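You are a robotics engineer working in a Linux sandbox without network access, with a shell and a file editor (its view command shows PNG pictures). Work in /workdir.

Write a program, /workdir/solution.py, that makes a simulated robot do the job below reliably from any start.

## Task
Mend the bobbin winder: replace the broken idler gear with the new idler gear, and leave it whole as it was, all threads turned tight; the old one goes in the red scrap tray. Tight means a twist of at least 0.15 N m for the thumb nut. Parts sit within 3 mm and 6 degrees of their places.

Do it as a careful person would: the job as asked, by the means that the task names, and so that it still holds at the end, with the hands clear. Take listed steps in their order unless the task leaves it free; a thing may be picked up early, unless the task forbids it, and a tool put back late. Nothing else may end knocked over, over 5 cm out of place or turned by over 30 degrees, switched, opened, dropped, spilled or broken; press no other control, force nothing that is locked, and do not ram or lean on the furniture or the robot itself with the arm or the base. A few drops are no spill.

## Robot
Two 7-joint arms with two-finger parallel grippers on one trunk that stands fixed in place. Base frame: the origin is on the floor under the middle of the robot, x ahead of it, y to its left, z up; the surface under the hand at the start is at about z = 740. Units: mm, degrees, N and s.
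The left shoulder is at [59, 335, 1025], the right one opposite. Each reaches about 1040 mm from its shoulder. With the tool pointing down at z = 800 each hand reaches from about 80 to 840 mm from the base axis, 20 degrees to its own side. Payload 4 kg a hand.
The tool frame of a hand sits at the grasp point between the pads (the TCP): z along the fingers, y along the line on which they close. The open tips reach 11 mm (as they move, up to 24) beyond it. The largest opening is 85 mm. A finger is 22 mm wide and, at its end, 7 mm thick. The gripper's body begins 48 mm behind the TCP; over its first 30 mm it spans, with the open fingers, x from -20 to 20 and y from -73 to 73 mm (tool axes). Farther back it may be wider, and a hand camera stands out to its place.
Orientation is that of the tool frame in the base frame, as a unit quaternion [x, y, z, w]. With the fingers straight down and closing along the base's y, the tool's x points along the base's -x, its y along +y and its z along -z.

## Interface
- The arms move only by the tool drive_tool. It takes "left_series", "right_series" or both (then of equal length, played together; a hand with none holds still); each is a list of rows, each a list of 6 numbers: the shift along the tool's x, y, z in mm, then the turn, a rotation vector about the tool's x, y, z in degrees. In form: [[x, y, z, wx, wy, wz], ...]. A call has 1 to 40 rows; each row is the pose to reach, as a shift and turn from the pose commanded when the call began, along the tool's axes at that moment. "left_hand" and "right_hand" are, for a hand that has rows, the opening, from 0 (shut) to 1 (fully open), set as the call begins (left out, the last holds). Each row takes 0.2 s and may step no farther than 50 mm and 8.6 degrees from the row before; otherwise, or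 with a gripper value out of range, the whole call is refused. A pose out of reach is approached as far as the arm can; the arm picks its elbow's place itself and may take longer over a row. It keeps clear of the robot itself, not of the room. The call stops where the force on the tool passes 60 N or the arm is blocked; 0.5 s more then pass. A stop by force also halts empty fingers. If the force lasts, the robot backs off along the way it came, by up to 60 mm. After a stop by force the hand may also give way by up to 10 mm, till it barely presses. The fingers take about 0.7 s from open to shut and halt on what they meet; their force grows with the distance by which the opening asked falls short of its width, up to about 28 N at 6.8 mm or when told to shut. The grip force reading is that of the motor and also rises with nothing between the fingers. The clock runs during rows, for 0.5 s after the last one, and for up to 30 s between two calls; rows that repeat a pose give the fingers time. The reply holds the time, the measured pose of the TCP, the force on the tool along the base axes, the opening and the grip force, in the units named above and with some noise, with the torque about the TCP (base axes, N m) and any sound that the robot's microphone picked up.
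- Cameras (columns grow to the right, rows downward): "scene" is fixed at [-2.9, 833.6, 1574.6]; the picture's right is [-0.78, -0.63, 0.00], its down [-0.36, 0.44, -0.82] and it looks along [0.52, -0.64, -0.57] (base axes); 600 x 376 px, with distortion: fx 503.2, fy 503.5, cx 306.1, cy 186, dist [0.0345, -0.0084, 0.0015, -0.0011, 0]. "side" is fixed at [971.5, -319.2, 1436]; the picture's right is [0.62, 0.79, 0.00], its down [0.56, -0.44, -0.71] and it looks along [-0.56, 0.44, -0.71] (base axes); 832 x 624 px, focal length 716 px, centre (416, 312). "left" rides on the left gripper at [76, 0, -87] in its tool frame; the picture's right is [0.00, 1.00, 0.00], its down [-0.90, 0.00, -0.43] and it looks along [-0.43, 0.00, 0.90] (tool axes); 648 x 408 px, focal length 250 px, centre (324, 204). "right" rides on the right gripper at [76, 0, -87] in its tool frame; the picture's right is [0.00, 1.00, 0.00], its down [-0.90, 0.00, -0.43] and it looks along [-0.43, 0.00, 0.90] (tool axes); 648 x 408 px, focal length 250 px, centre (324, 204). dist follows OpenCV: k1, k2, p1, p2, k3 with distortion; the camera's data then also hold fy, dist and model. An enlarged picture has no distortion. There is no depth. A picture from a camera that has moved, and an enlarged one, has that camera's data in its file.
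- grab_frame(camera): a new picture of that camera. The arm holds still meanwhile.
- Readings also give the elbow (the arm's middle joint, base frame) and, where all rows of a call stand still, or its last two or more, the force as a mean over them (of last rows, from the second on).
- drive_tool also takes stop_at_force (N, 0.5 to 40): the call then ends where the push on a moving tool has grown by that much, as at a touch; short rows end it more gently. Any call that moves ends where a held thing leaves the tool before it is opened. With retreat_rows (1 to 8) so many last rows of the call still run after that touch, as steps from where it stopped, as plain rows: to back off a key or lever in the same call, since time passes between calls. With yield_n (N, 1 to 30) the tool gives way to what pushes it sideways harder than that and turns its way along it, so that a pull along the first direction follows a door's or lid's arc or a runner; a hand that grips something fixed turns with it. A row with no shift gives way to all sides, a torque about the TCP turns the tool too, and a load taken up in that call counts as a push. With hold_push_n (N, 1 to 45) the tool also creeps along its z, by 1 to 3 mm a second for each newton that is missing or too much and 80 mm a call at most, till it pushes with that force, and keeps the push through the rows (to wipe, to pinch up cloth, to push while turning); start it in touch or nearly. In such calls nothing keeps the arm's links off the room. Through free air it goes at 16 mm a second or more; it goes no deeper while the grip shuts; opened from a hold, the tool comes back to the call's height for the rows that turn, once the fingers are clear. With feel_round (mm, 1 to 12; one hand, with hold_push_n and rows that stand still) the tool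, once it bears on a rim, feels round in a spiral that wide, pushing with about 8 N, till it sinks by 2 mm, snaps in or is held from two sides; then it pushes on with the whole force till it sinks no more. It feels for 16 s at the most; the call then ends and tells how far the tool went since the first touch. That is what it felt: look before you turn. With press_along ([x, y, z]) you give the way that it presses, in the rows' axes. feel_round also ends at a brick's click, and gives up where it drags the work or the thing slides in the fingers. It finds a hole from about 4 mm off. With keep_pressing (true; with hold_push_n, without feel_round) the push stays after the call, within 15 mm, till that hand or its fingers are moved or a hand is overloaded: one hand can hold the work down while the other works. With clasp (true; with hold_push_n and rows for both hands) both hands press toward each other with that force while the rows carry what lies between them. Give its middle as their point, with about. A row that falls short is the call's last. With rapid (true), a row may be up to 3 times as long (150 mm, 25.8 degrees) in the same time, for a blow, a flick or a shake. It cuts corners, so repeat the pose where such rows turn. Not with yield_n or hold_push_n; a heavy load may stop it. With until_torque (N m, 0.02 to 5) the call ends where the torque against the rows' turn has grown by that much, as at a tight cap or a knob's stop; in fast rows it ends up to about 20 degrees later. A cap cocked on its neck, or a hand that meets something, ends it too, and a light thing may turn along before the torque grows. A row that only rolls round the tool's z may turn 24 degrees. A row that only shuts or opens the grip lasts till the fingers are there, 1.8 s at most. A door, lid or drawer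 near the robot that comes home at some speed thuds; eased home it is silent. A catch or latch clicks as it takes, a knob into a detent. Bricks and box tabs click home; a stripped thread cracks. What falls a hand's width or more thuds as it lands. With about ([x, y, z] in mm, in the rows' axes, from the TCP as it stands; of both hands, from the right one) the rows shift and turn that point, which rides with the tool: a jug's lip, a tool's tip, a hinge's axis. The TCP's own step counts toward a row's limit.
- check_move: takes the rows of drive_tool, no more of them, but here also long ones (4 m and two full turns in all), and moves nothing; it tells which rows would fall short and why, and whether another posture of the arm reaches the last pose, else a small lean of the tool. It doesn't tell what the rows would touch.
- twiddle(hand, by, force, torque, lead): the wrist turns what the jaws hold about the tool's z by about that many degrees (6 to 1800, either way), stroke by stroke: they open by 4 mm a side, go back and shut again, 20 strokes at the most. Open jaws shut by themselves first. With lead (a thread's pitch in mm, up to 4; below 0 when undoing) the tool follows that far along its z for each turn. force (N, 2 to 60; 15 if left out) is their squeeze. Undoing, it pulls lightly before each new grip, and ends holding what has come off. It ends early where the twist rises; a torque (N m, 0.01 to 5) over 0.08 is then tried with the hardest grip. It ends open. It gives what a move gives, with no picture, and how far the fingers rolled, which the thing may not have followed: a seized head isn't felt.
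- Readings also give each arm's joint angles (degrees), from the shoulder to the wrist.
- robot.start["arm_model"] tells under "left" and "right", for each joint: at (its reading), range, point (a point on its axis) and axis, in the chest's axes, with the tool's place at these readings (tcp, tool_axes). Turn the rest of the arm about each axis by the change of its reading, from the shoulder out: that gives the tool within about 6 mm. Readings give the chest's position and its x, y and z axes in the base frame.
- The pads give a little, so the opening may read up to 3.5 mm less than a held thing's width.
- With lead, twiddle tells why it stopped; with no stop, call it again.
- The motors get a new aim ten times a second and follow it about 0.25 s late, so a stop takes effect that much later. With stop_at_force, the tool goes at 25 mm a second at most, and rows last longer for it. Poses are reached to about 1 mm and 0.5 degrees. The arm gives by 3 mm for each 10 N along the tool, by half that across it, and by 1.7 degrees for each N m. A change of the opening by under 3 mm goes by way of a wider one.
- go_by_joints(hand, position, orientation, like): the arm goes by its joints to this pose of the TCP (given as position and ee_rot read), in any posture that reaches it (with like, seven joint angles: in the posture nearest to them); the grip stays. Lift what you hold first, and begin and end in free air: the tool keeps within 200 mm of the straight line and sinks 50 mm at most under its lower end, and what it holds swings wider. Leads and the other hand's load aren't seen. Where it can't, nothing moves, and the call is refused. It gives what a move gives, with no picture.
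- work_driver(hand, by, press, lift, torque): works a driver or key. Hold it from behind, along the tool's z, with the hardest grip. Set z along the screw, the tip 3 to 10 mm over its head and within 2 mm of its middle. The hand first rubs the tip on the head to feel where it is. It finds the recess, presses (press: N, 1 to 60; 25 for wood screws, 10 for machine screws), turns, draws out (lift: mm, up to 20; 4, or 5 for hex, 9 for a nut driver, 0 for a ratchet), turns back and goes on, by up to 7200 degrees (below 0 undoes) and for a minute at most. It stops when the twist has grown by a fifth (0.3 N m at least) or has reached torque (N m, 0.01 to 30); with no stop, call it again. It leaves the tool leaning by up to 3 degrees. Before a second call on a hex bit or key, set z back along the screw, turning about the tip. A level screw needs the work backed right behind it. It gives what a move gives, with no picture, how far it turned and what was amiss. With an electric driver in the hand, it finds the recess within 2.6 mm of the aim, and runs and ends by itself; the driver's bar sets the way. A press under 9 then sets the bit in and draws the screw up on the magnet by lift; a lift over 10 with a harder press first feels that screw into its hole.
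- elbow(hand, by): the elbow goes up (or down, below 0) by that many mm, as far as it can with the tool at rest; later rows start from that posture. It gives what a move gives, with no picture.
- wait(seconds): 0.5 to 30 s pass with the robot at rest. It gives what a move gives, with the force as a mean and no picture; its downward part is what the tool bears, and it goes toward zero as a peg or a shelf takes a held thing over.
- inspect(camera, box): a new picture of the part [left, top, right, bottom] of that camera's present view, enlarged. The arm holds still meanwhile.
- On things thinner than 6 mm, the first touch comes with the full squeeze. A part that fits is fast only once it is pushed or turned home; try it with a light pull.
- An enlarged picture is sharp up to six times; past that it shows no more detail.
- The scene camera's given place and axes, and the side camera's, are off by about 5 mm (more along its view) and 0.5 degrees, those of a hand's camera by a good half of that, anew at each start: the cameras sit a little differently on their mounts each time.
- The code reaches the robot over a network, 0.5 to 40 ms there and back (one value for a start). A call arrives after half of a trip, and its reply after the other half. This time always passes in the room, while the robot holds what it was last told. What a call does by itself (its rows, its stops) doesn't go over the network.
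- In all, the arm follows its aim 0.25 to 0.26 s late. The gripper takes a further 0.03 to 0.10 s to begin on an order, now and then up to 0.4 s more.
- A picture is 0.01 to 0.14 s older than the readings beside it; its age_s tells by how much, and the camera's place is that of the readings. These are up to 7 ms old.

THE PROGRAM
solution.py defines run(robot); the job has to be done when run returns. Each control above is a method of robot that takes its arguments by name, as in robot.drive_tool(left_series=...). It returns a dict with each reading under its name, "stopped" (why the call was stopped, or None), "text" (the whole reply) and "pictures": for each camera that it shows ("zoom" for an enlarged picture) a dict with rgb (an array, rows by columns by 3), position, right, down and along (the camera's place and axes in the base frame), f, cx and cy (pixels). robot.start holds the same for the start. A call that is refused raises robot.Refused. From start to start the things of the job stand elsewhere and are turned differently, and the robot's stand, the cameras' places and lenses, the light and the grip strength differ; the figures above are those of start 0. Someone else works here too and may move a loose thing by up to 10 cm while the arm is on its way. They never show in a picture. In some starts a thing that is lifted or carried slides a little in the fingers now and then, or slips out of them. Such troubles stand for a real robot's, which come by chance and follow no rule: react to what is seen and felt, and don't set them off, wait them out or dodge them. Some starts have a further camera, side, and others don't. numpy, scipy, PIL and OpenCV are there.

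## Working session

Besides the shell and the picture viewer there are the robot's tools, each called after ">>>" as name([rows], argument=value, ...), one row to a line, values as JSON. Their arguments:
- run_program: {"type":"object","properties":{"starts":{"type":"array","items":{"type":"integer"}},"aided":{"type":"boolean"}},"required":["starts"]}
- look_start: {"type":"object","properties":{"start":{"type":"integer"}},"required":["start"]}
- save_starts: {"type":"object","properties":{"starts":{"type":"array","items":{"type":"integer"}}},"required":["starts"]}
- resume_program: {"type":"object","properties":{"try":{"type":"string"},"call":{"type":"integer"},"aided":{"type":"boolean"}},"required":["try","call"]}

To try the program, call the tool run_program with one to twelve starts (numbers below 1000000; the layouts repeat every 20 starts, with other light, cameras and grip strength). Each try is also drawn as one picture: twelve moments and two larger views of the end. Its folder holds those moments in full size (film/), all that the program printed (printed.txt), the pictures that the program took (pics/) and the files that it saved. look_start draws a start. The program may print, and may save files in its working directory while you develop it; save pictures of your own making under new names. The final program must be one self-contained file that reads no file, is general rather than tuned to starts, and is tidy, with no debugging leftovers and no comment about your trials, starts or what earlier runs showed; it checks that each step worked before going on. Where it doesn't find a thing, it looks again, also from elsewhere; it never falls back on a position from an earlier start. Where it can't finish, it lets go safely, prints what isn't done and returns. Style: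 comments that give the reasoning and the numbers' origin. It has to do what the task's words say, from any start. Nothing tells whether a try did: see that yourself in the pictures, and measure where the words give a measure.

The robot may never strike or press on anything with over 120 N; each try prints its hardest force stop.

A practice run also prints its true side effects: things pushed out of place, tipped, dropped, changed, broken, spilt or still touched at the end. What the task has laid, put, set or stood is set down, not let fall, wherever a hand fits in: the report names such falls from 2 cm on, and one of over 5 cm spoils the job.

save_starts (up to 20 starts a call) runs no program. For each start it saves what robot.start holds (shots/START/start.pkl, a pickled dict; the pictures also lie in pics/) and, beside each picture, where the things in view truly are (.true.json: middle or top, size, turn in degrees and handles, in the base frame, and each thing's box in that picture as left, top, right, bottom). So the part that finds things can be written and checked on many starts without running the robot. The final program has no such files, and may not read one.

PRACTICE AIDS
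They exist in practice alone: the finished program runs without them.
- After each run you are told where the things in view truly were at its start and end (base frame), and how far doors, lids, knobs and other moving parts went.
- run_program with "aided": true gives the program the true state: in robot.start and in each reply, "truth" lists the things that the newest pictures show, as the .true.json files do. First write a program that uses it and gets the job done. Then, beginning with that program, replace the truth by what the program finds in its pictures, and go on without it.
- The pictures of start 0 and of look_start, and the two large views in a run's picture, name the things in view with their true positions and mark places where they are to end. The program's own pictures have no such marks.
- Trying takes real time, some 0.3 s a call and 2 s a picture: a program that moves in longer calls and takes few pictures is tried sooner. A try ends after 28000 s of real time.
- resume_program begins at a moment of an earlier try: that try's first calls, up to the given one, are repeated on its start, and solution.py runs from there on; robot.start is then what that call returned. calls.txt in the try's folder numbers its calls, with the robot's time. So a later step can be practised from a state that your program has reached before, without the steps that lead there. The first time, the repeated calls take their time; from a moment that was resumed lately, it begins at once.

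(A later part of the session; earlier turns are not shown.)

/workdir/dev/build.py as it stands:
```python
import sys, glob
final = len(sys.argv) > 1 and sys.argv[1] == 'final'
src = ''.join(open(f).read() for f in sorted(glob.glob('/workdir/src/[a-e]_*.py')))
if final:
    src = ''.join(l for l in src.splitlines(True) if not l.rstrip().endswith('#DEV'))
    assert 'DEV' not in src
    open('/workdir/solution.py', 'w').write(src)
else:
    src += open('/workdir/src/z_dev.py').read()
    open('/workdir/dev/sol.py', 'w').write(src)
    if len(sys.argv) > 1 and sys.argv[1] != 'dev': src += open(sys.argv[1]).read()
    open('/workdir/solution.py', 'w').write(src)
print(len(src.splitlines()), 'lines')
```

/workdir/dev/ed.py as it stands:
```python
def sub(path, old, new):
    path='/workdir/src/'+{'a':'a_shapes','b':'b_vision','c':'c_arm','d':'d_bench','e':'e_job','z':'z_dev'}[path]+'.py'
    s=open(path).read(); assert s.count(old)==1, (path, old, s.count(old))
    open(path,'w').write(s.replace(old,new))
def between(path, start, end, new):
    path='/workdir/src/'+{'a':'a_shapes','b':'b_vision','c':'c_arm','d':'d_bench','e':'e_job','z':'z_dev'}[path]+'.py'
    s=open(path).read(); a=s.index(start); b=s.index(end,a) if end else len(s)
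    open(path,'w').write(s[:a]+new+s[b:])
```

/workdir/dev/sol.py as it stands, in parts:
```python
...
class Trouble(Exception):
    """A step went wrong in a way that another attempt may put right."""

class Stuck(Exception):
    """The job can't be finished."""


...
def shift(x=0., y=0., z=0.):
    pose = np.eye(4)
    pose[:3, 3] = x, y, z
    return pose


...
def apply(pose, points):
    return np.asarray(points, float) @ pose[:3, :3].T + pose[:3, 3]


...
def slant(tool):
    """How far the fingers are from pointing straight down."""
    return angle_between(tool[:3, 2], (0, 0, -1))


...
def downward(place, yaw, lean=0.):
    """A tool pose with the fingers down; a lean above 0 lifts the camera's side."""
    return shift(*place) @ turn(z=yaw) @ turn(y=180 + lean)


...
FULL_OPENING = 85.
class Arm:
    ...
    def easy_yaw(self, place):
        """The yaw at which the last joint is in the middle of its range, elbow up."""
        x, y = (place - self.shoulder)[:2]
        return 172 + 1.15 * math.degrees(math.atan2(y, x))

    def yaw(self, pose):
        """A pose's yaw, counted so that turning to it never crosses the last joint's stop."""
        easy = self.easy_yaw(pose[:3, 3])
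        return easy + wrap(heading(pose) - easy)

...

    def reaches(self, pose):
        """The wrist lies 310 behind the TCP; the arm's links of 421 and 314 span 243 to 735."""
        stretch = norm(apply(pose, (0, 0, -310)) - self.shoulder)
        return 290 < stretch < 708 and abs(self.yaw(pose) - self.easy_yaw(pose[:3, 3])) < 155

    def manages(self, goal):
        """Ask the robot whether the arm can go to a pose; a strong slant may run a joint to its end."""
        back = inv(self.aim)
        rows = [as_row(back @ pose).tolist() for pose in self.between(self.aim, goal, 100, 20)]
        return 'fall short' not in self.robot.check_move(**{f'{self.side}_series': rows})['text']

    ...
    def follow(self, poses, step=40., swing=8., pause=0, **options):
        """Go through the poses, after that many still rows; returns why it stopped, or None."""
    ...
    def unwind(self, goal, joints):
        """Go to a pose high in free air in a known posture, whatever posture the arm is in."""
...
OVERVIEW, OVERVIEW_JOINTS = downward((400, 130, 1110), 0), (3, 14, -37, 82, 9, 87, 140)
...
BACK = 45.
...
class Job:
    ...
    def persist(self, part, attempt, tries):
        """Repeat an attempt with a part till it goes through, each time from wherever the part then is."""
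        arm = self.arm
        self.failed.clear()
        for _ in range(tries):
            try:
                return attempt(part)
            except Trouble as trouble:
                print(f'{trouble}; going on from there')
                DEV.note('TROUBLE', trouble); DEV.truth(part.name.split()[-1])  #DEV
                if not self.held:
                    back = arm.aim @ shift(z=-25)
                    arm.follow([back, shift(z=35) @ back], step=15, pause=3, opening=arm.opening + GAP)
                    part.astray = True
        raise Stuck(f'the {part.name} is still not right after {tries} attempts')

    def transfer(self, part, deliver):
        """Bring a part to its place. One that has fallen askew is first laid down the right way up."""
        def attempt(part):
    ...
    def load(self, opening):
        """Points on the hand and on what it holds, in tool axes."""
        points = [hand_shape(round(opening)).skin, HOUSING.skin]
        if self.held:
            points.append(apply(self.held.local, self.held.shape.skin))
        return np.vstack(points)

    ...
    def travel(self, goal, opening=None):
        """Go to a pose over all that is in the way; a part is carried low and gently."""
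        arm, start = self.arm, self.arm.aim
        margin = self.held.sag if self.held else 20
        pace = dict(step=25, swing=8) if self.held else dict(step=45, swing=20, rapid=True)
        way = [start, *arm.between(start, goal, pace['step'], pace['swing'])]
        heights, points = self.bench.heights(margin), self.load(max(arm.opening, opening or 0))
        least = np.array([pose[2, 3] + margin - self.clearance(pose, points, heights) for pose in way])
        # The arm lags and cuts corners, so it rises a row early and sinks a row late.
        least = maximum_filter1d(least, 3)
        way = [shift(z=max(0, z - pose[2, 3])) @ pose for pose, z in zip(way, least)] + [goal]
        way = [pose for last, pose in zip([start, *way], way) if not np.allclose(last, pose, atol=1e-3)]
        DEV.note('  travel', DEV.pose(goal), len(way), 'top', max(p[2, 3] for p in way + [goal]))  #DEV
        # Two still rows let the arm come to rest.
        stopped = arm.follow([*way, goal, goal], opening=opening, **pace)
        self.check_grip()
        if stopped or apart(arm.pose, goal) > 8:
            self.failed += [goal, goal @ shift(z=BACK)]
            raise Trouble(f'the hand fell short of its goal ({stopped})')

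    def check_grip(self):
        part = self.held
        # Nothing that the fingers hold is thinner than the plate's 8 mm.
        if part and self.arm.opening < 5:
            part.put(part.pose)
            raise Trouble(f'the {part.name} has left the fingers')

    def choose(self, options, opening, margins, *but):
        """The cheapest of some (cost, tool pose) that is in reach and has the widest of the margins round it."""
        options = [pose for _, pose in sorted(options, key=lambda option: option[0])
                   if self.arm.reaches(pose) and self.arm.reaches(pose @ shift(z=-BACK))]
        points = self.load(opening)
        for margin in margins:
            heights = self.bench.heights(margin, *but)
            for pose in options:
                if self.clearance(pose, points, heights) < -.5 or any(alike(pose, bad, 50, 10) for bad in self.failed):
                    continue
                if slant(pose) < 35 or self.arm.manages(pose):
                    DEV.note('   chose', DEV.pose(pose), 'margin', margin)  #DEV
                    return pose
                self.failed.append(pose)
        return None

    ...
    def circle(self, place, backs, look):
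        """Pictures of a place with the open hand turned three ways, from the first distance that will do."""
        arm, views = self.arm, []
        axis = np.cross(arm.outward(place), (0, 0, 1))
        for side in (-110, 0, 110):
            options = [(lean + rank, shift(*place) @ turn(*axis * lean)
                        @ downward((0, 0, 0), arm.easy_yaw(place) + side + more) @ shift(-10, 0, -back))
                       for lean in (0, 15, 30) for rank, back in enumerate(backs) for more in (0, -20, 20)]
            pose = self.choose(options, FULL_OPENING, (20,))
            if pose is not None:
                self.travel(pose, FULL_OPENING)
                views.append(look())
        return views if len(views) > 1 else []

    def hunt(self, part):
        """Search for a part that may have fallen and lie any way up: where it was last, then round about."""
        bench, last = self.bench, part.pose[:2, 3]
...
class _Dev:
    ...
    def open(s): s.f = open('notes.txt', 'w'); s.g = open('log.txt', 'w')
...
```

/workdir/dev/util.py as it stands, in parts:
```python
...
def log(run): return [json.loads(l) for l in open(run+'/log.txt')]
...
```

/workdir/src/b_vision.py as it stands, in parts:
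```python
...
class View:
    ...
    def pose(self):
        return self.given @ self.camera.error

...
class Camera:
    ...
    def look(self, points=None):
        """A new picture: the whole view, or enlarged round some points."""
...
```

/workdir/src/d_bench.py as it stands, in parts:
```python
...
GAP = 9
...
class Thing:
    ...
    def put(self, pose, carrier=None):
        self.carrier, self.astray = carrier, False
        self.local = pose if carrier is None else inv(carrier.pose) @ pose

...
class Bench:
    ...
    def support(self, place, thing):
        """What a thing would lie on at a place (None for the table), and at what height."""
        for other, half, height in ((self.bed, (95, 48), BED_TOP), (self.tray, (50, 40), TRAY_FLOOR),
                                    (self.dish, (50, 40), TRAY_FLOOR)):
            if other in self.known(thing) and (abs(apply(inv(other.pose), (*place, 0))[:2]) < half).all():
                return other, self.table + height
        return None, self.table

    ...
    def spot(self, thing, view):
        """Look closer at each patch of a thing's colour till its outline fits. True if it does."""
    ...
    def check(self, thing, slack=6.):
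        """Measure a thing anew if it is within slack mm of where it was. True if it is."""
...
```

```bash
cd /workdir; tail -n +331 src/e_job.py; cat dev/x5.py; cat dev/x6.py; cat dev/t11.py; cat dev/cases.py
```

```text
            raise Trouble('the fingers met something on their way down')

    def take(self, part):
        bench, arm = self.bench, self.arm
        (grip, width), mounted = self.approach(part), self.on_pin(part)
        DEV.note('  take', part.name, DEV.pose(part.pose), 'awkward' * part.awkward); DEV.truth(part.name.split()[-1], 'bed')  #DEV
        self.reach_for(grip)
        if mounted and part in bench.nuts:
            self.undo(part)
        arm.set_fingers(0)
        DEV.note('  gripped', arm.opening, arm.read('grasp_force'), arm.read('contact_force'))  #DEV
        # The pads give, so the opening may read 3.5 mm less than the part's width.
        if not -5 < arm.opening - width < 4:
            self.failed.append(grip)
            raise Trouble(f'the fingers missed the {part.name}')
        part.put(part.pose, arm)
        if not part.awkward:
            # The pads push the part to the middle between them.
            part.local[1, 3] = 0
        bench.measure_grip(part)
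        self.lift(part, mounted)

    def lift(self, part, mounted):
        """Lift a part clear of all round it, gently in case it is caught."""
        arm, bed = self.arm, self.bench.bed.pose
        clear = shift(z=max(5, 12 - self.clearance(part.pose, part.shape.skin, self.bench.heights(4)))) @ arm.aim
        if mounted and part is self.bench.crank:
            # It is snapped on. Pulled slowly, it comes off and leaves the winder standing.
            arm.rise(8, step=1)
        for _ in range(4):
            stopped = arm.follow([clear], step=3, stop_at_force=2 * TOUCH)
            self.check_grip()
            if not stopped:
                return
            if not mounted:
                # Only the plate and the gears overhang, so it is drawn away from their row.
                aside = shift(*bed[:3, 1] * math.copysign(12, apply(inv(bed), arm.pose[:3, 3])[1]))
                arm.follow([shift(z=-1) @ aside @ arm.aim], step=3, stop_at_force=TOUCH)
                clear = aside @ clear
        raise Stuck(f"the {part.name} doesn't come free")

    # ---- the nuts' threads

    def roll(self, angle, opening, press=0., rate=23., **options):
        """Shut or open the fingers, then roll about the tool's axis; above 0 is clockwise from above."""
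        count = math.ceil(abs(angle) / rate)
        return self.arm.drive([[0, 0, press, 0, 0, angle * k / count] for k in range(count + 1)], opening, **options)

    def stroke_start(self, nut, way):
        """Roll the open hand to where a stroke uses the middle of the last joint's range."""
        arm = self.arm
        place = self.grip_on_bed(nut)[:3, 3]
        start = downward(place, arm.easy_yaw(place) + way * STROKE / 2)
        arm.follow([start, start], swing=20, pause=2, opening=nut.open - 1, rapid=True)
        arm.settle(start)

    def undo(self, nut):
        """Unscrew a nut till a light pull lifts it. The hand keeps its height while the nut rises."""
        arm, strokes = self.arm, STROKES + 1
        for _ in range(4):
            self.stroke_start(nut, -1)
            for stroke in range(strokes):
                if stroke:
                    self.roll(STROKE, nut.open - 1)
                self.roll(-STROKE, 0)
                DEV.note('   undo', stroke, arm.read('position'), arm.read('contact_force'), arm.opening)  #DEV
                if arm.opening < nut.width - 5:
                    raise Trouble('the fingers missed the nut')
            nut.put(self.bench.bed.pose @ nut.seat @ shift(z=THREAD), self.bench.bed)
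            level = arm.pose
            if not arm.rise(4, step=1, stop_at_force=TOUCH + 1):
                nut.put(shift(z=arm.pose[2, 3] - level[2, 3]) @ nut.pose, self.bench.bed)
                return
            strokes = 3
        raise Stuck("a thumb nut doesn't come off its stud")

    def tighten(self, nut):
        """Screw a nut down till the wrist feels it tight twice running and it is seen on the plate."""
        arm, bench = self.arm, self.bench
        grip, _ = self.approach(nut)
        if not self.on_pin(nut):
            self.transfer(nut, self.mount)
            raise Trouble('a thumb nut had to be put on again')
        # All but the last turn or so go fast; a fast stroke would stop too late.
        fast = round((nut.local[2, 3] - nut.seat[2, 3]) * 360 / STROKE)
        fast = STROKES - 1 if fast >= STROKES - 3 else fast - 3
        self.reach_for(grip)
        self.stroke_start(nut, 1)
        for stroke in range(max(fast, 0) + 8):
            # The nut sinks by 0.5 mm a stroke; a little more keeps it on its thread.
            stopped = self.roll(STROKE, 0, .8, 23 if stroke < fast else 7, until_torque=TIGHT)
            DEV.note('   screw', stroke, arm.read('position'), arm.read('contact_force'), arm.read('wrist_torque'), arm.opening); DEV.truth('nut')  #DEV
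            if stopped:
                break
            self.roll(-STROKE, nut.open - 1, -.8)
        self.stroke_start(nut, 1)
        arm.set_fingers(0)
        tight = self.roll(60, 0, 0, 3, until_torque=.75 * TIGHT)
        DEV.note('   confirm', tight, arm.yaw(arm.pose) - arm.easy_yaw(grip[:3, 3]) - 90, arm.read('wrist_torque')); DEV.truth('nut', 'bed')  #DEV
        arm.rise(BACK, pause=3, opening=nut.open)
        if not tight or not self.seen_down(nut):
            raise Trouble("a thumb nut isn't tight yet")

    # ---- putting parts down

    def lower(self, goal, force=TOUCH):
        """Go straight down till the part touches; returns how far over the goal that was."""
        self.arm.follow([shift(z=-8) @ goal], step=2, stop_at_force=force)
        self.check_grip()
        DEV.note('   lowered', (self.arm.pose - goal)[:3, 3])  #DEV
        return self.arm.pose[2, 3] - goal[2, 3]

    def let_go(self, part, pose, carrier):
        self.arm.follow([self.arm.aim @ shift(z=-BACK)] * 2, step=15, pause=3, opening=self.arm.opening + GAP)
        part.put(pose, carrier)

    def set_down(self, part, goal, carrier=None):
        """Set a part down with the tool at the goal, and see where it has come to lie."""
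        floor = apply(goal @ part.local, part.shape.points)[:, 2].min() if carrier else self.bench.table
        self.travel(shift(z=part.sag) @ goal)
        if self.bench.has_slid(part):
            raise Trouble(f'the {part.name} has slid in the fingers')
        self.lower(goal)
        self.let_go(part, rested(part.levelled(part.pose), part.shape, floor), carrier)
        if part.awkward:
            raise Trouble(f'the {part.name} was laid down for a better grip')
        if not self.bench.check(part) and not self.bench.spot(part, self.camera.look()):
            raise Trouble(f"the {part.name} doesn't lie where it was set down")
        DEV.note('  set down', part.name, DEV.pose(part.pose)); DEV.truth(part.name.split()[-1])  #DEV

    def laid(self, part, lying):
        """The tool's pose that lays the held part so, with a cost that also looks to the next grip."""
        arm, pose = self.arm, lying @ inv(part.local)
        cost = self.swing(pose)
        if not part.round and abs(wrap(heading(lying) + part.yaw - arm.easy_yaw(pose[:3, 3]))) > 130:
            cost += 60
        if part.awkward:
            # The hand leans best to its sides, and the next grip may need the opposite lean.
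            cost += 50 * abs(pose[:3, 2] @ arm.outward(pose[:3, 3]))
        return cost, pose

    def put_aside(self, part):
        if part is self.bench.plate:
            self.lay_on_dish(part)
        else:
            self.park(part)

    def park(self, part):
        """Lay a part on the nearest bit of table with room to spare, as near upright as the grip allows."""
        grip, opening, options = inv(part.local), self.arm.opening + GAP, []
        lie = part.lies[part.landings(grip, opening).argmin()]
        lie = shift(z=self.bench.table - apply(lie @ grip, self.load(opening))[:, 2].min()) @ lie
        for angle in range(0, 360, 30):
            lying = turn(z=heading(self.arm.pose) - heading(lie @ grip) + angle) @ lie
            for far, place in self.places_near(part.pose[:2, 3]):
                cost, pose = self.laid(part, shift(*place) @ lying)
                options.append((far + cost, pose))
        pose = self.choose(options, opening, (24, 12))
        if pose is None:
            raise Stuck(f'there is no room to lay the {part.name} down')
        DEV.note('   park', 'off rest', part.off_rest(lie), 'slant', slant(pose), 'failed', len(self.failed))  #DEV
        self.set_down(part, pose)

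    def over(self, holder, part, plan):
        """Carry a part over a tray and make sure that is still there; returns the pose planned."""
        for _ in range(3):
            pose = plan()
            if pose is None:
                return None
            self.travel(shift(z=part.sag + 10) @ pose)
            believed = holder.pose
            if self.sight(holder, slack=10):
                return shift(*(holder.pose - believed)[:3, 3]) @ pose
        raise Trouble(f"the {holder.name} doesn't stay where it is seen")

    def lay_on_dish(self, plate):
        """Lay the plate across the dish's rim, where the fingers can get a deep grip on it again."""
        dish = self.bench.dish

        def plan():
            options = [self.laid(plate, dish.pose @ shift(z=TRAY_RIM) @ turn(z=yaw)) for yaw in range(0, 360, 15)]
            return self.choose(options, plate.open, (24, 14, 8), dish)
        pose = self.over(dish, plate, plan)
        if pose is None:
            self.park(plate)
        else:
            self.set_down(plate, pose, dish)

    def scrap(self, gear):
        """Set the broken gear down in the tray, leaning the hand outward if that is far off."""
        tray = self.bench.tray

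        def plan():
            axis, options = np.cross(self.arm.outward(tray.pose[:3, 3]), (0, 0, 1)), []
            # The tray's floor is 100 by 80 and the gear 45 across.
            for x, y, yaw, lean in grid((-18, 0, 18), (-9, 0, 9), range(0, 360, 30), range(0, 31, 6)):
                lying = moved_to(turn(*axis * lean) @ turn(z=yaw), apply(tray.pose, (x, y, 0)))
                pose = rested(lying, GEAR, self.bench.table + TRAY_FLOOR) @ inv(gear.local)
                options.append((3 * lean + .5 * math.hypot(x, y) + self.swing(pose), pose))
            return self.choose(options, gear.open, (10, 4), tray)
        pose = self.over(tray, gear, plan)
        if pose is None:
            raise Stuck('the red tray is out of reach')
        self.set_down(gear, pose, tray)
        if gear.carrier is not tray:
            raise Trouble('the broken gear lies beside the tray')

    def seated(self, part):
        """The tool's pose that brings the held part to its seat, or a nut to its thread's start."""
        bench = self.bench
        seat = bench.bed.pose @ part.seat @ shift(z=THREAD if part in bench.nuts else 0)
        if part.round:
            spare = wrap(heading(bench.bed.pose) + part.yaw - heading(seat @ inv(part.local)))
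            seat = seat @ turn(z=part.period * round(spare / part.period))
        return seat @ inv(part.local)

    def mount(self, part):
        """Slide a part onto its pin, and see that it has gone all the way down."""
        arm, bench = self.arm, self.bench
        rest = part.seat[2, 3] + (THREAD if part in bench.nuts else 0)
        for attempt in range(5):
            # The spindle, the highest pin, ends at 72.
            self.travel(shift(z=72 + part.sag - rest) @ self.seated(part))
            if not self.sight(bench.bed):
                continue
            if bench.has_slid(part) or attempt == 3:
                self.put_aside(part)
                raise Trouble(f'the {part.name} needs a new grip')
            goal = self.seated(part)
            above = shift(z=part.pin + 2.5 - rest) @ goal
            arm.follow([above], step=5, stop_at_force=TOUCH)
            arm.settle(above)
            DEV.truth(part.name.split()[-1], 'bed')  #DEV
            short = self.lower(goal)
            if short > 2:
                # A firmer push lets the pin's chamfer draw in what is up to 1 mm off.
                short = self.lower(goal, 3 * TOUCH)
            if short > 2:
                arm.drive([np.zeros(6)] * 2, hold_push_n=8, feel_round=4)
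                DEV.note('   felt', (arm.pose - goal)[:3, 3], arm.reply['text'][-200:].split('\n')[-1])  #DEV
                self.check_grip()
                short = arm.pose[2, 3] - goal[2, 3]
            if short < 2:
                break
        else:
            raise Trouble(f"the {part.name} doesn't go onto its pin")
        if part is bench.crank:
            arm.rise(-5, step=1, stop_at_force=8)
        self.let_go(part, goal @ part.local, bench.bed)
        if not self.seen_down(part, rest - part.seat[2, 3]):
            raise Trouble(f"the {part.name} isn't seen on its seat")

    def seen_down(self, part, rest=0.):
        """Whether a part is seen on its pin, no higher than it should be. Such heights are good to 2 mm."""
        height = self.bench.height_on_pin(part) if self.sight(self.bench.bed) else None
        DEV.note('  mounted', part.name, height, DEV.pose(part.local)); DEV.truth(part.name.split()[-1], 'bed')  #DEV
        return height is not None and height < rest + 2.6

    def withdraw(self):
        """Set down what the hand still holds, and leave the hand clear of everything."""
        arm = self.arm
        if self.held:
            with suppress(Trouble, Stuck):
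                self.park(self.held)
        if self.held:
            arm.rise(-150, step=3, stop_at_force=TOUCH)
        arm.rise(max(0, self.bench.table + 220 - arm.pose[2, 3]), pause=3, opening=arm.opening + GAP)


def run(robot):
    robot = DEV.wrap(robot)  #DEV
    job = Job(robot)
    steps = job.steps()
    try:
        while steps:
            DEV.note('STEP', steps[0][0])  #DEV
            steps[0][1]()
            steps.pop(0)
        print('The bobbin winder is mended.')
    except (Trouble, Stuck, robot.Refused) as why:
        print(f'Stopped: {why}. Not done: ' + ', '.join(name for name, _ in steps) + '.')
        DEV.note('STOPPED', why)  #DEV
    except Exception:  #DEV
        import traceback; DEV.note('CRASH', traceback.format_exc()); print('CRASH')  #DEV
    job.withdraw()
    DEV.note('END'); DEV.close()  #DEV


# deliberate slip-outs while lifting or carrying
_rng = None; _job = None; _plan = {}
_init, _take, _drive = Job.__init__, Job.take, Arm.drive
WHICH = None
def _init2(self, robot):
    global _rng, _job
    _init(self, robot); _job = self
    _rng = np.random.default_rng(int(abs(np.array(robot.start['pictures']['left']['rgb'], float).sum())) % 100000)
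    names = [n for n, _ in self.steps() if 'find' not in n and 'tight' not in n]
    _plan['steps'] = set(_rng.choice(WHICH or names, min(COUNT, len(WHICH or names)), replace=False).tolist()); _plan['left'] = None
    DEV.note('PLAN', _plan['steps'])
_note = DEV.note
def _note2(*a):
    if a and a[0] == 'STEP':
        _plan['left'] = int(_rng.choice([0, 1], p=[.25, .75])) if a[1] in _plan['steps'] else None
    _note(*a)
DEV.note = _note2
def _drive2(self, rows, opening=None, **options):
    if _job and self is _job.arm and _job.held and _plan['left'] is not None and len(rows) > 3 and opening is None and (options.get('stop_at_force') or np.abs(np.array(rows)[:, :3]).max() > 12):
        if _plan['left'] == 0:
            _plan['left'] = None
            k = int(_rng.integers(len(rows) * (.6 if options.get('stop_at_force') else .15), max(len(rows) - 1, 3)))
            _drive(self, rows[:max(k, 1)], None, **options)
            _note('INJECT', _job.held.name, DEV.pose(_job.held.pose))
            _drive(self, [np.zeros(6)] * 2, self.opening + 14); _drive(self, [np.zeros(6)] * 2, 0)
            return 'left the tool'
        _plan['left'] -= 1
    return _drive(self, rows, opening, **options)
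Job.__init__, Arm.drive = _init2, _drive2
COUNT = 3


def run(robot):
    robot = DEV.wrap(robot)
    job = Job(robot); B = job.bench; arm = job.arm
    rng = np.random.default_rng(int(abs(np.array(robot.start['pictures']['left']['rgb'], float).sum())) % 100000)
    KEY = {'crank': 'crank', 'thumb nut': 'thumb nut', 'bridge plate': 'bridge plate', 'broken gear': 'broken idler gear', 'new gear': 'idler gear'}
    def drop(part, u, v):
        job.take(part)
        here = apply(B.bed.pose, (u, v, 0))
        goal = shift(here[0] - part.pose[0, 3], here[1] - part.pose[1, 3], 0) @ moved_to(turn(z=rng.uniform(-25, 25)) @ arm.aim, arm.aim[:3, 3]) @ turn(y=rng.uniform(0, 25) * (part is not B.plate))
        goal = shift(z=part.sag + rng.uniform(0, 10) - job.clearance(goal, job.load(part.open), B.heights(part.sag))) @ goal
        job.travel(goal)
        last = part.pose
        arm.set_fingers(50); part.put(last); part.astray = True; arm.rise(60)
        near = np.r_[last[:2, 3], B.table + 30]
        truths = []
        def look():
            view = job.camera.look(); truths.extend(t for t in DEV.last['truth'] if t['name'] == KEY[part.name] and 'centre' in t); return view
        wide = job.circle(near, (130, 160, 100), look)
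        places = B.marks(part, wide, near)
        DEV.marks(B, part, wide, near, places)
        T = [t for t in truths if not any(o.name == part.name and norm(apply(o.pose, o.shape.middle) - t['centre']) < 12 for o in B.known(part))]
        if not T: return
        centre = np.array(T[-1]['centre'], float)
        good = [p for p in places if norm(p - centre) < part.shape.radius]
        place = good[0] if good else centre + rng.normal(0, 2, 3)
        size = part.shape.radius + norm(part.shape.middle - part.mark[0]) + 10
        close = job.circle(place, (90, 110, 130), lambda: job.camera.look(grid(*[(-size, size)] * 3) + place))
        if not B.tumbled(part, close, place): part.put(shift(*centre - part.shape.middle))
    try:
        job.survey()
    except Exception: return
    away = 1 if apply(inv(B.bed.pose), B.dish.pose[:3, 3])[1] > 0 else -1
    for part, u, v in ((B.crank, -35, -45), (B.nuts[0], -77, 0), (B.nuts[1], 75, 0), (B.plate, -20, 25 * away), (B.old, 13, 15), (B.new, 13, 25)):
        try:
            drop(part, u + rng.normal(0, 20), v + rng.normal(0, 22))
        except Exception:
            import traceback; DEV.note('CRASH', traceback.format_exc()[-600:]); print('failed', part.name)
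            if job.held: job.held.put(job.held.pose)
            arm.rise(60, opening=50, pause=3)
    arm.rise(50); DEV.note('END')
import os; os.environ['OPENBLAS_NUM_THREADS']='1'
from cases import *
import sol
cv2.setNumThreads(1)
def one(f):
    B,part,views,c,T=restore(f)
    if T is None or len(views)<2 or not any(k in part.name for k in sys.argv[1].split(',')): return
    place=c['place']
    if norm(place-T['centre'])>part.shape.radius+8: return
    got={}
    sol.DEV.tumbled=lambda B,p,v,pl,fits: got.update(fits=fits)
    t=time.time(); ok=B.tumbled(part,views,place); fits=got['fits']
    if not fits: return f'{f[14:-4]} {part.name} NONE',None
    p=fits[0][0]; err=norm(apply(p,part.shape.middle)-T['centre']); tl=tilt(p)
    terr=abs(tl-T['tilt']) if part is not B.plate else min(abs(tl-T['tilt']),abs(180-tl-T['tilt']))
    im=np.hstack([cv2.resize(DEV.draw(v,part.shape,p,B.others(part))[40:-40,160:-160],(220,220),interpolation=cv2.INTER_AREA) for v in (views*2)[:3]])
    cv2.putText(im,f[14:-4].replace('_start','').replace('tumbled',''),(3,14),0,.5,(255,0,255),1)
    bad=err>3 or terr>6 or not ok
    return f"{f[14:-4].replace('_start','').replace('tumbled','')} {part.name[:8]} {time.time()-t:.0f}s off {norm(place-T['centre']):.0f} z {T['centre'][2]-740:.0f} tilt {T['tilt']} err {err:.1f} {terr:.0f} {'BAD' if bad else ''} {'' if ok else 'rejected'} "+str([(round(float(q[1]),2),round(tilt(q[0]))) for q in fits[:(4 if bad else 1)]]), im if bad else None
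if __name__=='__main__':
    from multiprocessing import Pool
    R=[r for r in Pool(2).map(one,files('tumbled',*sys.argv[2:]),1) if r]
    R.sort(key=lambda r:r[0].split()[1])
    for r in R:
        if 'BAD' in r[0] or 'NONE' in r[0] or os.environ.get('ALL'): print(r[0])
    print(len(R),'cases',sum('BAD' in r[0] or 'NONE' in r[0] for r in R),'bad')
    ims=[r[1] for r in R if r[1] is not None][:12]
    if len(ims)%2: ims.append(ims[0]*0)
    if ims: cv2.imwrite('/tmp/m.jpg',np.vstack([np.hstack(ims[i:i+2]) for i in range(0,len(ims),2)]))
import sys; sys.path.insert(0,'/workdir/dev')
from util import *
class Cam: pass
KEY={'crank':'crank','thumb nut':'thumb nut','bridge plate':'bridge plate','broken gear':'broken idler gear','new gear':'idler gear'}
def restore(path):
    c=pickle.load(open(path,'rb'))
    cam=Cam(); cam.error=c['error'].copy(); cam.gains=c['gains']
    arm=Cam(); arm.pose=np.eye(4)
    B=Bench(arm,cam); B.table=c['table']; B.leaflet=cv2.imdecode(c['leaflet'],0).astype(np.float32)
    for t,p in zip(B.things,c['poses']): t.carrier=None; t.local=p
    for t,p,k,a in zip(B.things,c['poses'],c['carriers'],c['astray']):
        if k is not None and p is not None: t.put(p,B.things[k])
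        t.astray=a
    views=[View(dict(v,rgb=cv2.imdecode(v['rgb'],1)),cam,v['opening']) for v in c['views']]
    part=B.things[c['index']]
    # truth: the newest sighting up to a few calls on, not one of the known things
    run=os.path.dirname(path); kind,num=os.path.basename(path)[:-6],int(os.path.basename(path)[-6:-4])
    n=next(int(l.split()[0]) for l in open(run+'/notes.txt') if f' {kind} {num} ' in l)
    T=None
    for d in _log(run):
        if n-6<=d['n']<=n:
            for t in d['r'].get('truth',[]):
                if t['name']==KEY[part.name] and 'centre' in t and not any(o.shape is part.shape and o.name==part.name and norm(apply(o.pose,o.shape.middle)-t['centre'])<9 for o in B.known(part)): T=t
    return B,part,views,c,T
@lru_cache(2)
def _log(run): return log(run)
def files(kind,*prefixes):
    return [f for p in prefixes for f in sorted(glob.glob(f'/workdir/runs/{p}*/{kind}*.pkl'))]
```

```bash
cd /workdir; ls runs | tr '\n' ' '; cat dev/util.py; cat dev/sm.py; cat > dev/t12.py <<'E'
import sys,glob,json,numpy as np
for p in sys.argv[1:]:
  for r in sorted(glob.glob(f'/workdir/runs/{p}*')):
    J=np.array([json.loads(l)['r']['left_joint angles'] for l in open(r+'/log.txt') if 'left_joint angles' in l])
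    print(r[14:], J.min(0).round().astype(int), J.max(0).round().astype(int))
E
python3 dev/t12.py 015 017
```

```text
002_start0 003_start12 004_start0 005_start0 006_start0 007_start0 008_start0 009_start21 009_start30 009_start31 009_start38 010_start0 010_start22 010_start23 010_start24 010_start25 010_start26 011_start0 011_start23 011_start31 011_start35 012_start0 013_start0 013_start24 013_start31 013_start39 014_start101 014_start102 014_start105 014_start106 014_start107 014_start108 014_start109 014_start110 014_start112 014_start113 014_start114 014_start117 015_start120 015_start121 015_start122 015_start123 015_start124 015_start125 015_start126 015_start127 015_start128 015_start129 015_start130 015_start131 016_start132 016_start133 016_start134 016_start135 016_start136 016_start137 016_start138 016_start139 016_start140 016_start141 016_start142 016_start143 017_start144 017_start145 017_start146 017_start147 018_start148 018_start149 018_start150 018_start151 018_start152 018_start153 018_start154 018_start156 018_start157 018_start158 import sys, json, glob, time, pickle, os; sys.path.insert(0,'/workdir/dev')
from sol import *
def load(path):
    c=json.load(open(path+'.json')); c['rgb']=cv2.imread(path+'.png')[:,:,::-1].copy(); return c
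def pics(run):
    return [f[:-5] for f in sorted(glob.glob(run+'/pics/*.json')) if not os.path.basename(f).startswith('000') and 'true' not in f]
def log(run): return [json.loads(l) for l in open(run+'/log.txt')]
def P(r):
    T=shift(*r['left_position']); T[:3,:3]=Rotation.from_quat(r['left_ee_rot']).as_matrix(); return T
def G(p):
    T=shift(*p['position']); T[:3,:3]=Rotation.from_matrix(np.array([p['right'],p['down'],p['along']]).T).as_matrix(); return T
"""summary of runs: python3 dev/sm.py 013 [pattern]"""
import sys, glob, re
pat=sys.argv[2] if len(sys.argv)>2 else r'table \d|calibrated|TROUBLE|STOPPED|CRASH|felt|END'
for d in sorted(glob.glob(f'/workdir/runs/{sys.argv[1]}*')):
    print('==',d.split('/')[-1]); step=''
    try: L=open(d+'/notes.txt').read().splitlines()
    except OSError: continue
    for l in L:
        if 'STEP' in l: step=l.split('STEP')[1]
        if re.search(pat,l): print(re.sub(r'\s+',' ',l)[:int(sys.argv[3]) if len(sys.argv)>3 else 130], '@'+step if re.search('TROUBLE|STOPPED|felt',l) else '')
015_start120 [-36 -44 -81  28 -68 -14 -56] [134  75  83 134  60  99 141]
015_start121 [ -18   14  -81   43  -68   27 -104] [ 94  71  88 132  57  94 162]
015_start122 [-38  14 -74  53 -69  -2 -55] [ 94  67  98 134  62  89 150]
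015_start123 [-18   4 -81  60 -61  52 -47] [ 76  61  87 101  29  93 151]
015_start124 [ -43   14  -76   70  -68   26 -152] [100  64  95 124  63  90 145]
015_start125 [-36  14 -82  63 -69  19 -49] [ 78  73  87 120  64  94 146]
015_start126 [-21  14 -79  36 -74  32 -79] [ 82  75  92 113  62  94 147]
015_start127 [ -49   14  -73   35  -67    8 -160] [ 68  77  86 109  65  90 140]
015_start128 [-30  14 -83  32 -69  -4 -53] [ 86  75  85 129  63  94 149]
015_start129 [-19  14 -83  34 -63  -2 -62] [ 79  70  78 114  59  94 141]
015_start130 [ -41   14  -79   78  -70   28 -157] [ 85  73  89 122  60  93 155]
015_start131 [-20  14 -80  40 -61 -24 -75] [ 58  73  72 124  59  94 159]
017_start144 [-176  -94 -175   65  -86   17 -146] [108  56  96 136  54 115 176]
017_start145 [ -19   14  -83   55 -102  -14  -72] [ 92  74  89 138  65  96 159]
017_start146 [ -36   14  -82   42  -63 -118 -176] [ 78  90 118 134 155  93 152]
017_start147 [ -50   14  -74   37  -64    6 -156] [ 62  76  98 113  68  93 155]
```

```bash
cd /workdir; cat dev/ed.py; cat > /tmp/p1.py <<'E'
import sys; sys.path.insert(0,'/workdir/dev')
from ed import *
sub('a','''class Stuck(Exception):''','''class Short(Trouble):
    """The arm didn't get to where it was sent."""


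class Stuck(Exception):''')
sub('e','''                    arm.follow([back, shift(z=35) @ back], step=15, pause=3, opening=arm.opening + GAP)
                    part.astray = True
''','''                    arm.follow([back, shift(z=35) @ back], step=15, pause=3, opening=arm.opening + GAP)
                    # What lies askew rolls or topples at a touch.
                    part.astray |= part.awkward
                if not self.held or isinstance(trouble, Short):
                    self.relax()
''')
sub('e','''            raise Trouble(f'the hand fell short of its goal ({stopped})')
''','''            raise Short(f'the hand fell short of its goal ({stopped})')

    def relax(self):
        """Go back to the easy posture; slanted moves may flip the wrist or swing the elbow round."""
        arm = self.arm
        with suppress(Trouble):
            self.travel(downward(OVERVIEW[:3, 3], arm.yaw(arm.pose)))
        # Going by the joints, the tool may sink 50 mm and its load swing wide.
        if arm.pose[2, 3] > self.bench.table + 250:
            arm.unwind(OVERVIEW, OVERVIEW_JOINTS)
''')
sub('e','''            part.put(part.pose)
            raise Trouble(f'the {part.name} has left the fingers')
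''','''            part.put(part.pose)
            part.astray = True
            raise Trouble(f'the {part.name} has left the fingers')
''')
sub('e','''            if pose is not None:
                self.travel(pose, FULL_OPENING)
                views.append(look())
''','''            if pose is not None:
                try:
                    self.travel(pose, FULL_OPENING)
                    views.append(look())
                except Short:
                    self.relax()
''')
sub('e','''        if not self.bench.check(part) and not self.bench.spot(part, self.camera.look()):
            raise''','''        if not self.bench.check(part) and not self.bench.spot(part, self.camera.look()):
            part.astray = True
            raise''')
sub('e','''        arm, bed = self.arm, self.bench.bed.pose
        clear =''','''        arm, bed = self.arm, self.bench.bed.pose
        beside = not mounted and self.bench.support(part.pose[:2, 3], part)[0] is self.bench.bed
        clear =''')
sub('e','''            if not mounted:
                # Only the plate''','''            if beside:
                # Only the plate''')
E
python3 /tmp/p1.py; python3 dev/build.py; python3 dev/sm.py 018_start154 'CRASH|Error|File' 200; python3 dev/sm.py 018_start15[01] 'Error|Trouble|Stuck' 200
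```

```text
def sub(path, old, new):
    path='/workdir/src/'+{'a':'a_shapes','b':'b_vision','c':'c_arm','d':'d_bench','e':'e_job','z':'z_dev'}[path]+'.py'
    s=open(path).read(); assert s.count(old)==1, (path, old, s.count(old))
    open(path,'w').write(s.replace(old,new))
def between(path, start, end, new):
    path='/workdir/src/'+{'a':'a_shapes','b':'b_vision','c':'c_arm','d':'d_bench','e':'e_job','z':'z_dev'}[path]+'.py'
    s=open(path).read(); a=s.index(start); b=s.index(end,a) if end else len(s)
    open(path,'w').write(s[:a]+new+s[b:])
1747 lines
== 018_start154
43 71.4 CRASH ^^^^^^^^^^^^^^^^^^^^^^^^^^^^^^^ 
 File "solution.py", line 1753, in drop 
 File "solution.py", line 968, in tumbled 
 File "solution.py", line 411, in refine 
IndexError: list index out of range 
== 018_start150
 raise Trouble('the fingers met something on their way down') 
<run_path>.Trouble: the fingers met something on their way down 
== 018_start151
 raise Trouble(f'the hand fell short of its goal ({stopped})') 
<run_path>.Trouble: the hand fell short of its goal (None) 
```

```bash
cd /workdir; sed -n 1,200p runs/018_start154/notes.txt | cut -c1-260 | awk '$1>=20 && $1<=45' | grep -v settled | head -50; python3 dev/sm.py 018_start151 'travel|chose|CRASH|aim error' 150 | tail -30 | head -20
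```

```text
20 37.0    fit 6 TRAY pic 12 (386.4 417.0 739.7 | 83.6 t0.0) score 0.51 d [-0.56, -1.02, -0.13]
21 37.0    fit 7 GEAR pic 13 (426.3 285.4 739.5 | 6.9 t0.0) score 0.95 d [1.2, 1.43, -0.29]
21 37.0 survey [('winder', '(319.5 106.2 739.8 | -136.2 t0.0)'), ('red tray', '(498.3 121.4 739.8 | 170.5 t0.0)'), ('blue dish', '(386.4 417.0 739.8 | 83.6 t0.0)'), ('new gear', '(426.3 285.4 739.8 | 6.9 t0.0)')] front 220.13
21 37.0       truth [('bobbin winder bed', [320.0, 106.0, 773.0], -136.0, 0, [740.0, 806.0]), ('idler gear', [427.0, 285.0, 751.0], -57.0, 0, [740.0, 762.0]), ('broken idler gear', [310.0, 97.0, 773.0], -136.0, 0, [762.0, 784.0]), ('scrap tray', [500.0, 121.0,
21 37.0   travel (344.7 130.4 869.6 | 133.8 t180.0) 7 top 1075.5
23 40.9    fit 8 BED+ pic 14 (319.5 106.5 739.8 | -136.2 t0.0) score 0.91 d [0.03, 0.32, -0.0]
24 40.9    fit 9 CRANK pic 15 (344.7 130.8 795.4 | -136.3 t0.0) score 0.85 d [-0.07, 0.02, -0.46]
24 40.9   take crank (344.7 130.8 795.4 | -136.3 t0.0) 
24 40.9       truth [('bobbin winder bed', [320.0, 106.0, 773.0], -136.0, 0, [740.0, 806.0]), ('crank', [333.0, 143.0, 820.0], -136.0, 0, [796.0, 843.0])]
29 47.3   gripped 22.0 31.1 [0.0, -1.1, 0.9]
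30 47.3    fit 10 CRANK pic 16 (344.8 131.3 795.3 | -136.2 t0.0) score 0.83 d [-0.23, -0.08, -0.01]
30 47.3    gripped at crank share 0.83 change [-0.24, -0.07, -0.01, 0.01, 0.02, -0.06] local (-0.4 -0.1 30.3 | -90.0 t179.6)
30 47.3       truth [('crank', [334.0, 143.0, 820.0], -136.0, 0, [796.0, 843.0])]
31 49.6       > drive_tool ['heard: pop'] F [-0.1, -0.6, -0.4] o 22.0
32 51.1   travel (304.1 130.4 856.8 | 140.7 t159.3) 5 top 858.48
35 59.4    chose (321.1 126.7 899.8 | 15.7 t180.0) margin 20
35 59.4   travel (321.1 126.7 899.8 | 15.7 t180.0) 8 top 914.12
37 62.5    chose (305.6 132.1 899.8 | 125.7 t180.0) margin 20
37 62.5   travel (305.6 132.1 899.8 | 125.7 t180.0) 6 top 899.85
39 64.7    chose (305.9 115.7 899.8 | -124.3 t180.0) margin 20
39 64.7   travel (305.9 115.7 899.8 | -124.3 t180.0) 6 top 899.93
41 67.1    marks 1 crank 3 [[260.0, 205.0, 743.0], [446.0, 139.0, 743.0], [443.0, 88.0, 743.0], [482.0, 76.0, 752.0]]
41 67.1       truth [('crank', [282.0, 214.0, 750.0], -3.0, 90, [737.0, 763.0])]
41 67.1    chose (270.5 205.6 872.8 | 3.8 t180.0) margin 20
41 67.1   travel (270.5 205.6 872.8 | 3.8 t180.0) 12 top 897.31
43 71.4 CRASH ^^^^^^^^^^^^^^^^^^^^^^^^^^^^^^^
44 73.4   travel (375.0 159.9 870.1 | 133.8 t180.0) 7 top 924.15
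175 362.1 travel (658.5 22.1 873.7 | 63.5 t168.2) 5 top 873.72 
178 366.3 chose (634.3 37.2 897.2 | 28.9 t165.0) margin 20 
178 366.3 travel (634.3 37.2 897.2 | 28.9 t165.0) 3 top 921.51 
180 367.9 chose (647.9 22.8 900.3 | 139.8 t180.0) margin 20 
180 367.9 travel (647.9 22.8 900.3 | 139.8 t180.0) 7 top 900.26 
182 370.3 chose (649.1 8.7 870.3 | -130.2 t180.0) margin 20 
182 370.3 travel (649.1 8.7 870.3 | -130.2 t180.0) 5 top 894.64 
184 372.6 chose (713.4 -51.1 849.6 | 25.4 t165.0) margin 20 
184 372.6 travel (713.4 -51.1 849.6 | 25.4 t165.0) 11 top 868.31 
186 377.8 chose (697.6 -48.9 845.7 | 136.7 t165.0) margin 20 
186 377.8 travel (697.6 -48.9 845.7 | 136.7 t165.0) 7 top 848.9 
188 380.3 chose (700.5 -64.7 848.5 | -113.5 t165.0) margin 20 
188 380.3 travel (700.5 -64.7 848.5 | -113.5 t165.0) 8 top 849.92 
190 383.5 chose (501.4 76.1 780.5 | -129.8 t156.0) margin 2 
190 383.5 travel (489.7 62.0 821.6 | -129.8 t156.0) 7 top 849.88 
196 397.1 travel (726.3 37.2 834.8 | -136.8 t139.6) 11 top 859.6 
199 402.6 chose (717.7 71.7 897.2 | 35.4 t165.0) margin 20 
199 402.6 travel (717.7 71.7 897.2 | 35.4 t165.0) 12 top 897.18 
201 407.2 chose (701.7 71.1 893.3 | 146.6 t165.0) margin 20 
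201 407.2 travel (701.7 71.1 893.3 | 146.6 t165.0) 7 top 896.34 
```

```bash
cd /workdir; cat > /tmp/p1.py <<'E'
import sys; sys.path.insert(0,'/workdir/dev')
from ed import *
between('c','    def reaches(self, pose):','    def manages(','''    def stretch(self, pose):
        """How far the wrist, 310 behind the TCP, is from the shoulder. The links of 421 and 314 span 243 to 735."""
        return norm(apply(pose, (0, 0, -310)) - self.shoulder)

    def reaches(self, pose):
        return 260 < self.stretch(pose) < 708 and abs(self.yaw(pose) - self.easy_yaw(pose[:3, 3])) < 155

    def cramp(self, pose):
        """By how much a pose folds the arm more than leaves every joint room."""
        return max(0, 290 - self.stretch(pose))

''')
sub('c','''        """Ask the robot whether the arm can go to a pose; a strong slant may run a joint to its end."""
''','''        """Whether the arm can go to a pose; the robot is asked if a joint may run to its end."""
        if slant(goal) < 35 and not self.cramp(goal):
            return True
''')
sub('e','''        options = [pose for _, pose in sorted(options, key=lambda option: option[0])
                   if self.arm.reaches(pose) and self.arm.reaches(pose @ shift(z=-BACK))]
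        points = self.load(opening)
''','''        arm, points = self.arm, self.load(opening)
        options = [pose for _, pose in sorted(options, key=lambda option: option[0] + 3 * arm.cramp(option[1]))
                   if arm.reaches(pose) and arm.reaches(pose @ shift(z=-BACK))]
''')
sub('e','if slant(pose) < 35 or self.arm.manages(pose):','if arm.manages(pose):')
sub('e','''            options = [(lean + rank, shift(*place)''','''            options = [(abs(lean) + rank, shift(*place)''')
sub('e','for lean in (0, 15, 30) for rank','for lean in (0, 15, -15, 30) for rank')
E
python3 /tmp/p1.py; sed -e "s/^WHICH = None/WHICH = ['take off the crank', 'put the crank back']/; s/^COUNT = 3/COUNT = 2/" dev/x5.py > dev/x7.py; python3 dev/build.py
```

```text
1755 lines
```

>>> run_program(starts=[107,109,123,136], aided=true)

```text
start 107: the program ran to its end; ended at 668 s after 334 calls; force stops 0; side effects: none; picture: runs/019_start107/film.png
truly, at the start (base frame, mm): bobbin winder bed middle [551.0, 208.0, 773.0], turned -124.0 degrees; drive gear middle [571.0, 237.0, 784.0], turned -124.0 degrees; spindle gear middle [526.0, 173.0, 787.0], turned -124.0 degrees; idler gear middle [622.0, 442.0, 751.0], turned 154.0 degrees; bridge plate middle [551.0, 209.0, 790.0], turned -124.0 degrees; thumb nut middle [594.0, 272.0, 802.0], turned -124.0 degrees; thumb nut middle [508.0, 146.0, 802.0], turned -124.0 degrees; crank middle [557.0, 247.0, 820.0], turned -124.0 degrees; broken idler gear middle [543.0, 197.0, 773.0], turned -124.0 degrees; red scrap tray top [596.0, -107.0, 744.0], turned 109.0 degrees; scrap tray middle [596.0, -107.0, 748.0], turned -71.0 degrees; spares dish middle [497.0, 410.0, 748.0], turned -90.0 degrees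; bobbin winder leaflet middle [786.0, 203.0, 873.0], turned -94.0 degrees
truly, at the end (base frame, mm): bobbin winder bed middle [549.0, 209.0, 773.0], turned -124.0 degrees; drive gear middle [569.0, 238.0, 784.0], turned -124.0 degrees; spindle gear middle [524.0, 173.0, 787.0], turned -125.0 degrees; idler gear middle [542.0, 198.0, 773.0], turned 154.0 degrees; bridge plate middle [549.0, 210.0, 790.0], turned -124.0 degrees; thumb nut middle [593.0, 272.0, 802.0], turned 139.0 degrees; thumb nut middle [507.0, 147.0, 802.0], turned -64.0 degrees; crank middle [555.0, 247.0, 820.0], turned -123.0 degrees; broken idler gear middle [595.0, -107.0, 755.0], turned -120.0 degrees; red scrap tray top [596.0, -107.0, 744.0], turned 109.0 degrees; bobbin winder leaflet middle [786.0, 203.0, 873.0], turned -94.0 degrees; spares dish middle [497.0, 410.0, 748.0], turned -90.0 degrees; scrap tray middle [596.0, -107.0, 748.0], turned -71.0 degrees
the bridge plate has left the fingers; going on from there
The bobbin winder is mended.

start 109: the program ran to its end; ended at 636 s after 320 calls; force stops 0; side effects: none; picture: runs/019_start109/film.png
truly, at the start (base frame, mm): bobbin winder bed middle [492.0, -26.0, 773.0], turned -54.0 degrees; drive gear middle [471.0, 2.0, 784.0], turned -54.0 degrees; spindle gear middle [517.0, -61.0, 787.0], turned -54.0 degrees; idler gear middle [536.0, 161.0, 751.0], turned -62.0 degrees; bridge plate middle [491.0, -25.0, 790.0], turned -54.0 degrees; thumb nut middle [447.0, 37.0, 802.0], turned -54.0 degrees; thumb nut middle [536.0, -87.0, 802.0], turned -54.0 degrees; crank middle [458.0, -7.0, 820.0], turned -54.0 degrees; broken idler gear middle [499.0, -36.0, 773.0], turned -54.0 degrees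; red scrap tray top [538.0, -233.0, 744.0], turned 93.0 degrees; scrap tray middle [538.0, -233.0, 748.0], turned -87.0 degrees; spares dish middle [482.0, 277.0, 748.0], turned -62.0 degrees; bobbin winder leaflet middle [742.0, 27.0, 873.0], turned -80.0 degrees
truly, at the end (base frame, mm): bobbin winder bed middle [491.0, -26.0, 773.0], turned -54.0 degrees; drive gear middle [471.0, 2.0, 784.0], turned -54.0 degrees; spindle gear middle [516.0, -61.0, 787.0], turned -54.0 degrees; idler gear middle [498.0, -36.0, 773.0], turned -54.0 degrees; bridge plate middle [490.0, -26.0, 790.0], turned -54.0 degrees; thumb nut middle [446.0, 37.0, 802.0], turned 85.0 degrees; thumb nut middle [535.0, -87.0, 802.0], turned 140.0 degrees; crank middle [457.0, -8.0, 820.0], turned -54.0 degrees; broken idler gear middle [527.0, -231.0, 755.0], turned -60.0 degrees; red scrap tray top [538.0, -233.0, 744.0], turned 93.0 degrees; bobbin winder leaflet middle [742.0, 27.0, 873.0], turned -80.0 degrees; scrap tray middle [538.0, -233.0, 748.0], turned -87.0 degrees; spares dish middle [482.0, 277.0, 748.0], turned -62.0 degrees
The bobbin winder is mended.

start 123: the program ran to its end; ended at 620 s after 325 calls; force stops 0; side effects: none; picture: runs/019_start123/film.png
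truly, at the start (base frame, mm): bobbin winder bed middle [466.0, 69.0, 773.0], turned -97.0 degrees; drive gear middle [470.0, 103.0, 784.0], turned -97.0 degrees; spindle gear middle [460.0, 26.0, 787.0], turned -97.0 degrees; idler gear middle [508.0, 242.0, 751.0], turned 124.0 degrees; bridge plate middle [466.0, 70.0, 790.0], turned -97.0 degrees; thumb nut middle [475.0, 145.0, 802.0], turned -97.0 degrees; thumb nut middle [457.0, -6.0, 802.0], turned -97.0 degrees; crank middle [454.0, 106.0, 820.0], turned -97.0 degrees; broken idler gear middle [464.0, 56.0, 773.0], turned -97.0 degrees; red scrap tray top [420.0, -96.0, 744.0], turned -2.0 degrees; scrap tray middle [420.0, -96.0, 748.0], turned 178.0 degrees; spares dish middle [387.0, 311.0, 748.0], turned -92.0 degrees; bobbin winder leaflet middle [703.0, 58.0, 873.0], turned -81.0 degrees
truly, at the end (base frame, mm): bobbin winder bed middle [464.0, 70.0, 773.0], turned -97.0 degrees; drive gear middle [469.0, 105.0, 784.0], turned -98.0 degrees; spindle gear middle [459.0, 28.0, 787.0], turned -75.0 degrees; idler gear middle [463.0, 57.0, 773.0], turned 108.0 degrees; bridge plate middle [465.0, 72.0, 790.0], turned -97.0 degrees; thumb nut middle [474.0, 147.0, 802.0], turned 24.0 degrees; thumb nut middle [455.0, -4.0, 802.0], turned -33.0 degrees; crank middle [453.0, 108.0, 820.0], turned -98.0 degrees; broken idler gear middle [421.0, -97.0, 755.0], turned -90.0 degrees; red scrap tray top [420.0, -96.0, 744.0], turned -2.0 degrees; bobbin winder leaflet middle [703.0, 58.0, 873.0], turned -81.0 degrees; scrap tray middle [420.0, -96.0, 748.0], turned 178.0 degrees; spares dish middle [387.0, 311.0, 748.0], turned -92.0 degrees
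The bobbin winder is mended.

start 136: the program ran to its end; ended at 624 s after 317 calls; force stops 0; side effects: none; picture: runs/019_start136/film.png
truly, at the start (base frame, mm): bobbin winder bed middle [484.0, 196.0, 773.0], turned -98.0 degrees; drive gear middle [489.0, 231.0, 784.0], turned -98.0 degrees; spindle gear middle [478.0, 153.0, 787.0], turned -98.0 degrees; idler gear middle [478.0, 355.0, 751.0], turned -78.0 degrees; bridge plate middle [484.0, 197.0, 790.0], turned -98.0 degrees; thumb nut middle [494.0, 272.0, 802.0], turned -98.0 degrees; thumb nut middle [474.0, 122.0, 802.0], turned -98.0 degrees; crank middle [472.0, 233.0, 820.0], turned -98.0 degrees; broken idler gear middle [482.0, 183.0, 773.0], turned -98.0 degrees; red scrap tray top [573.0, -12.0, 744.0], turned 69.0 degrees; scrap tray middle [573.0, -12.0, 748.0], turned -111.0 degrees; spares dish middle [533.0, 427.0, 748.0], turned -79.0 degrees; bobbin winder leaflet middle [793.0, 189.0, 873.0], turned -79.0 degrees
truly, at the end (base frame, mm): bobbin winder bed middle [481.0, 198.0, 773.0], turned -98.0 degrees; drive gear middle [485.0, 233.0, 784.0], turned -98.0 degrees; spindle gear middle [475.0, 155.0, 787.0], turned -95.0 degrees; idler gear middle [479.0, 186.0, 773.0], turned 153.0 degrees; bridge plate middle [481.0, 200.0, 790.0], turned -98.0 degrees; thumb nut middle [491.0, 274.0, 802.0], turned 162.0 degrees; thumb nut middle [471.0, 124.0, 802.0], turned -1.0 degrees; crank middle [468.0, 235.0, 820.0], turned -96.0 degrees; broken idler gear middle [574.0, -12.0, 755.0], turned -90.0 degrees; red scrap tray top [573.0, -12.0, 744.0], turned 69.0 degrees; spares dish middle [533.0, 427.0, 748.0], turned -79.0 degrees; bobbin winder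 leaflet middle [793.0, 189.0, 873.0], turned -79.0 degrees; scrap tray middle [573.0, -12.0, 748.0], turned -111.0 degrees
The bobbin winder is mended.
```

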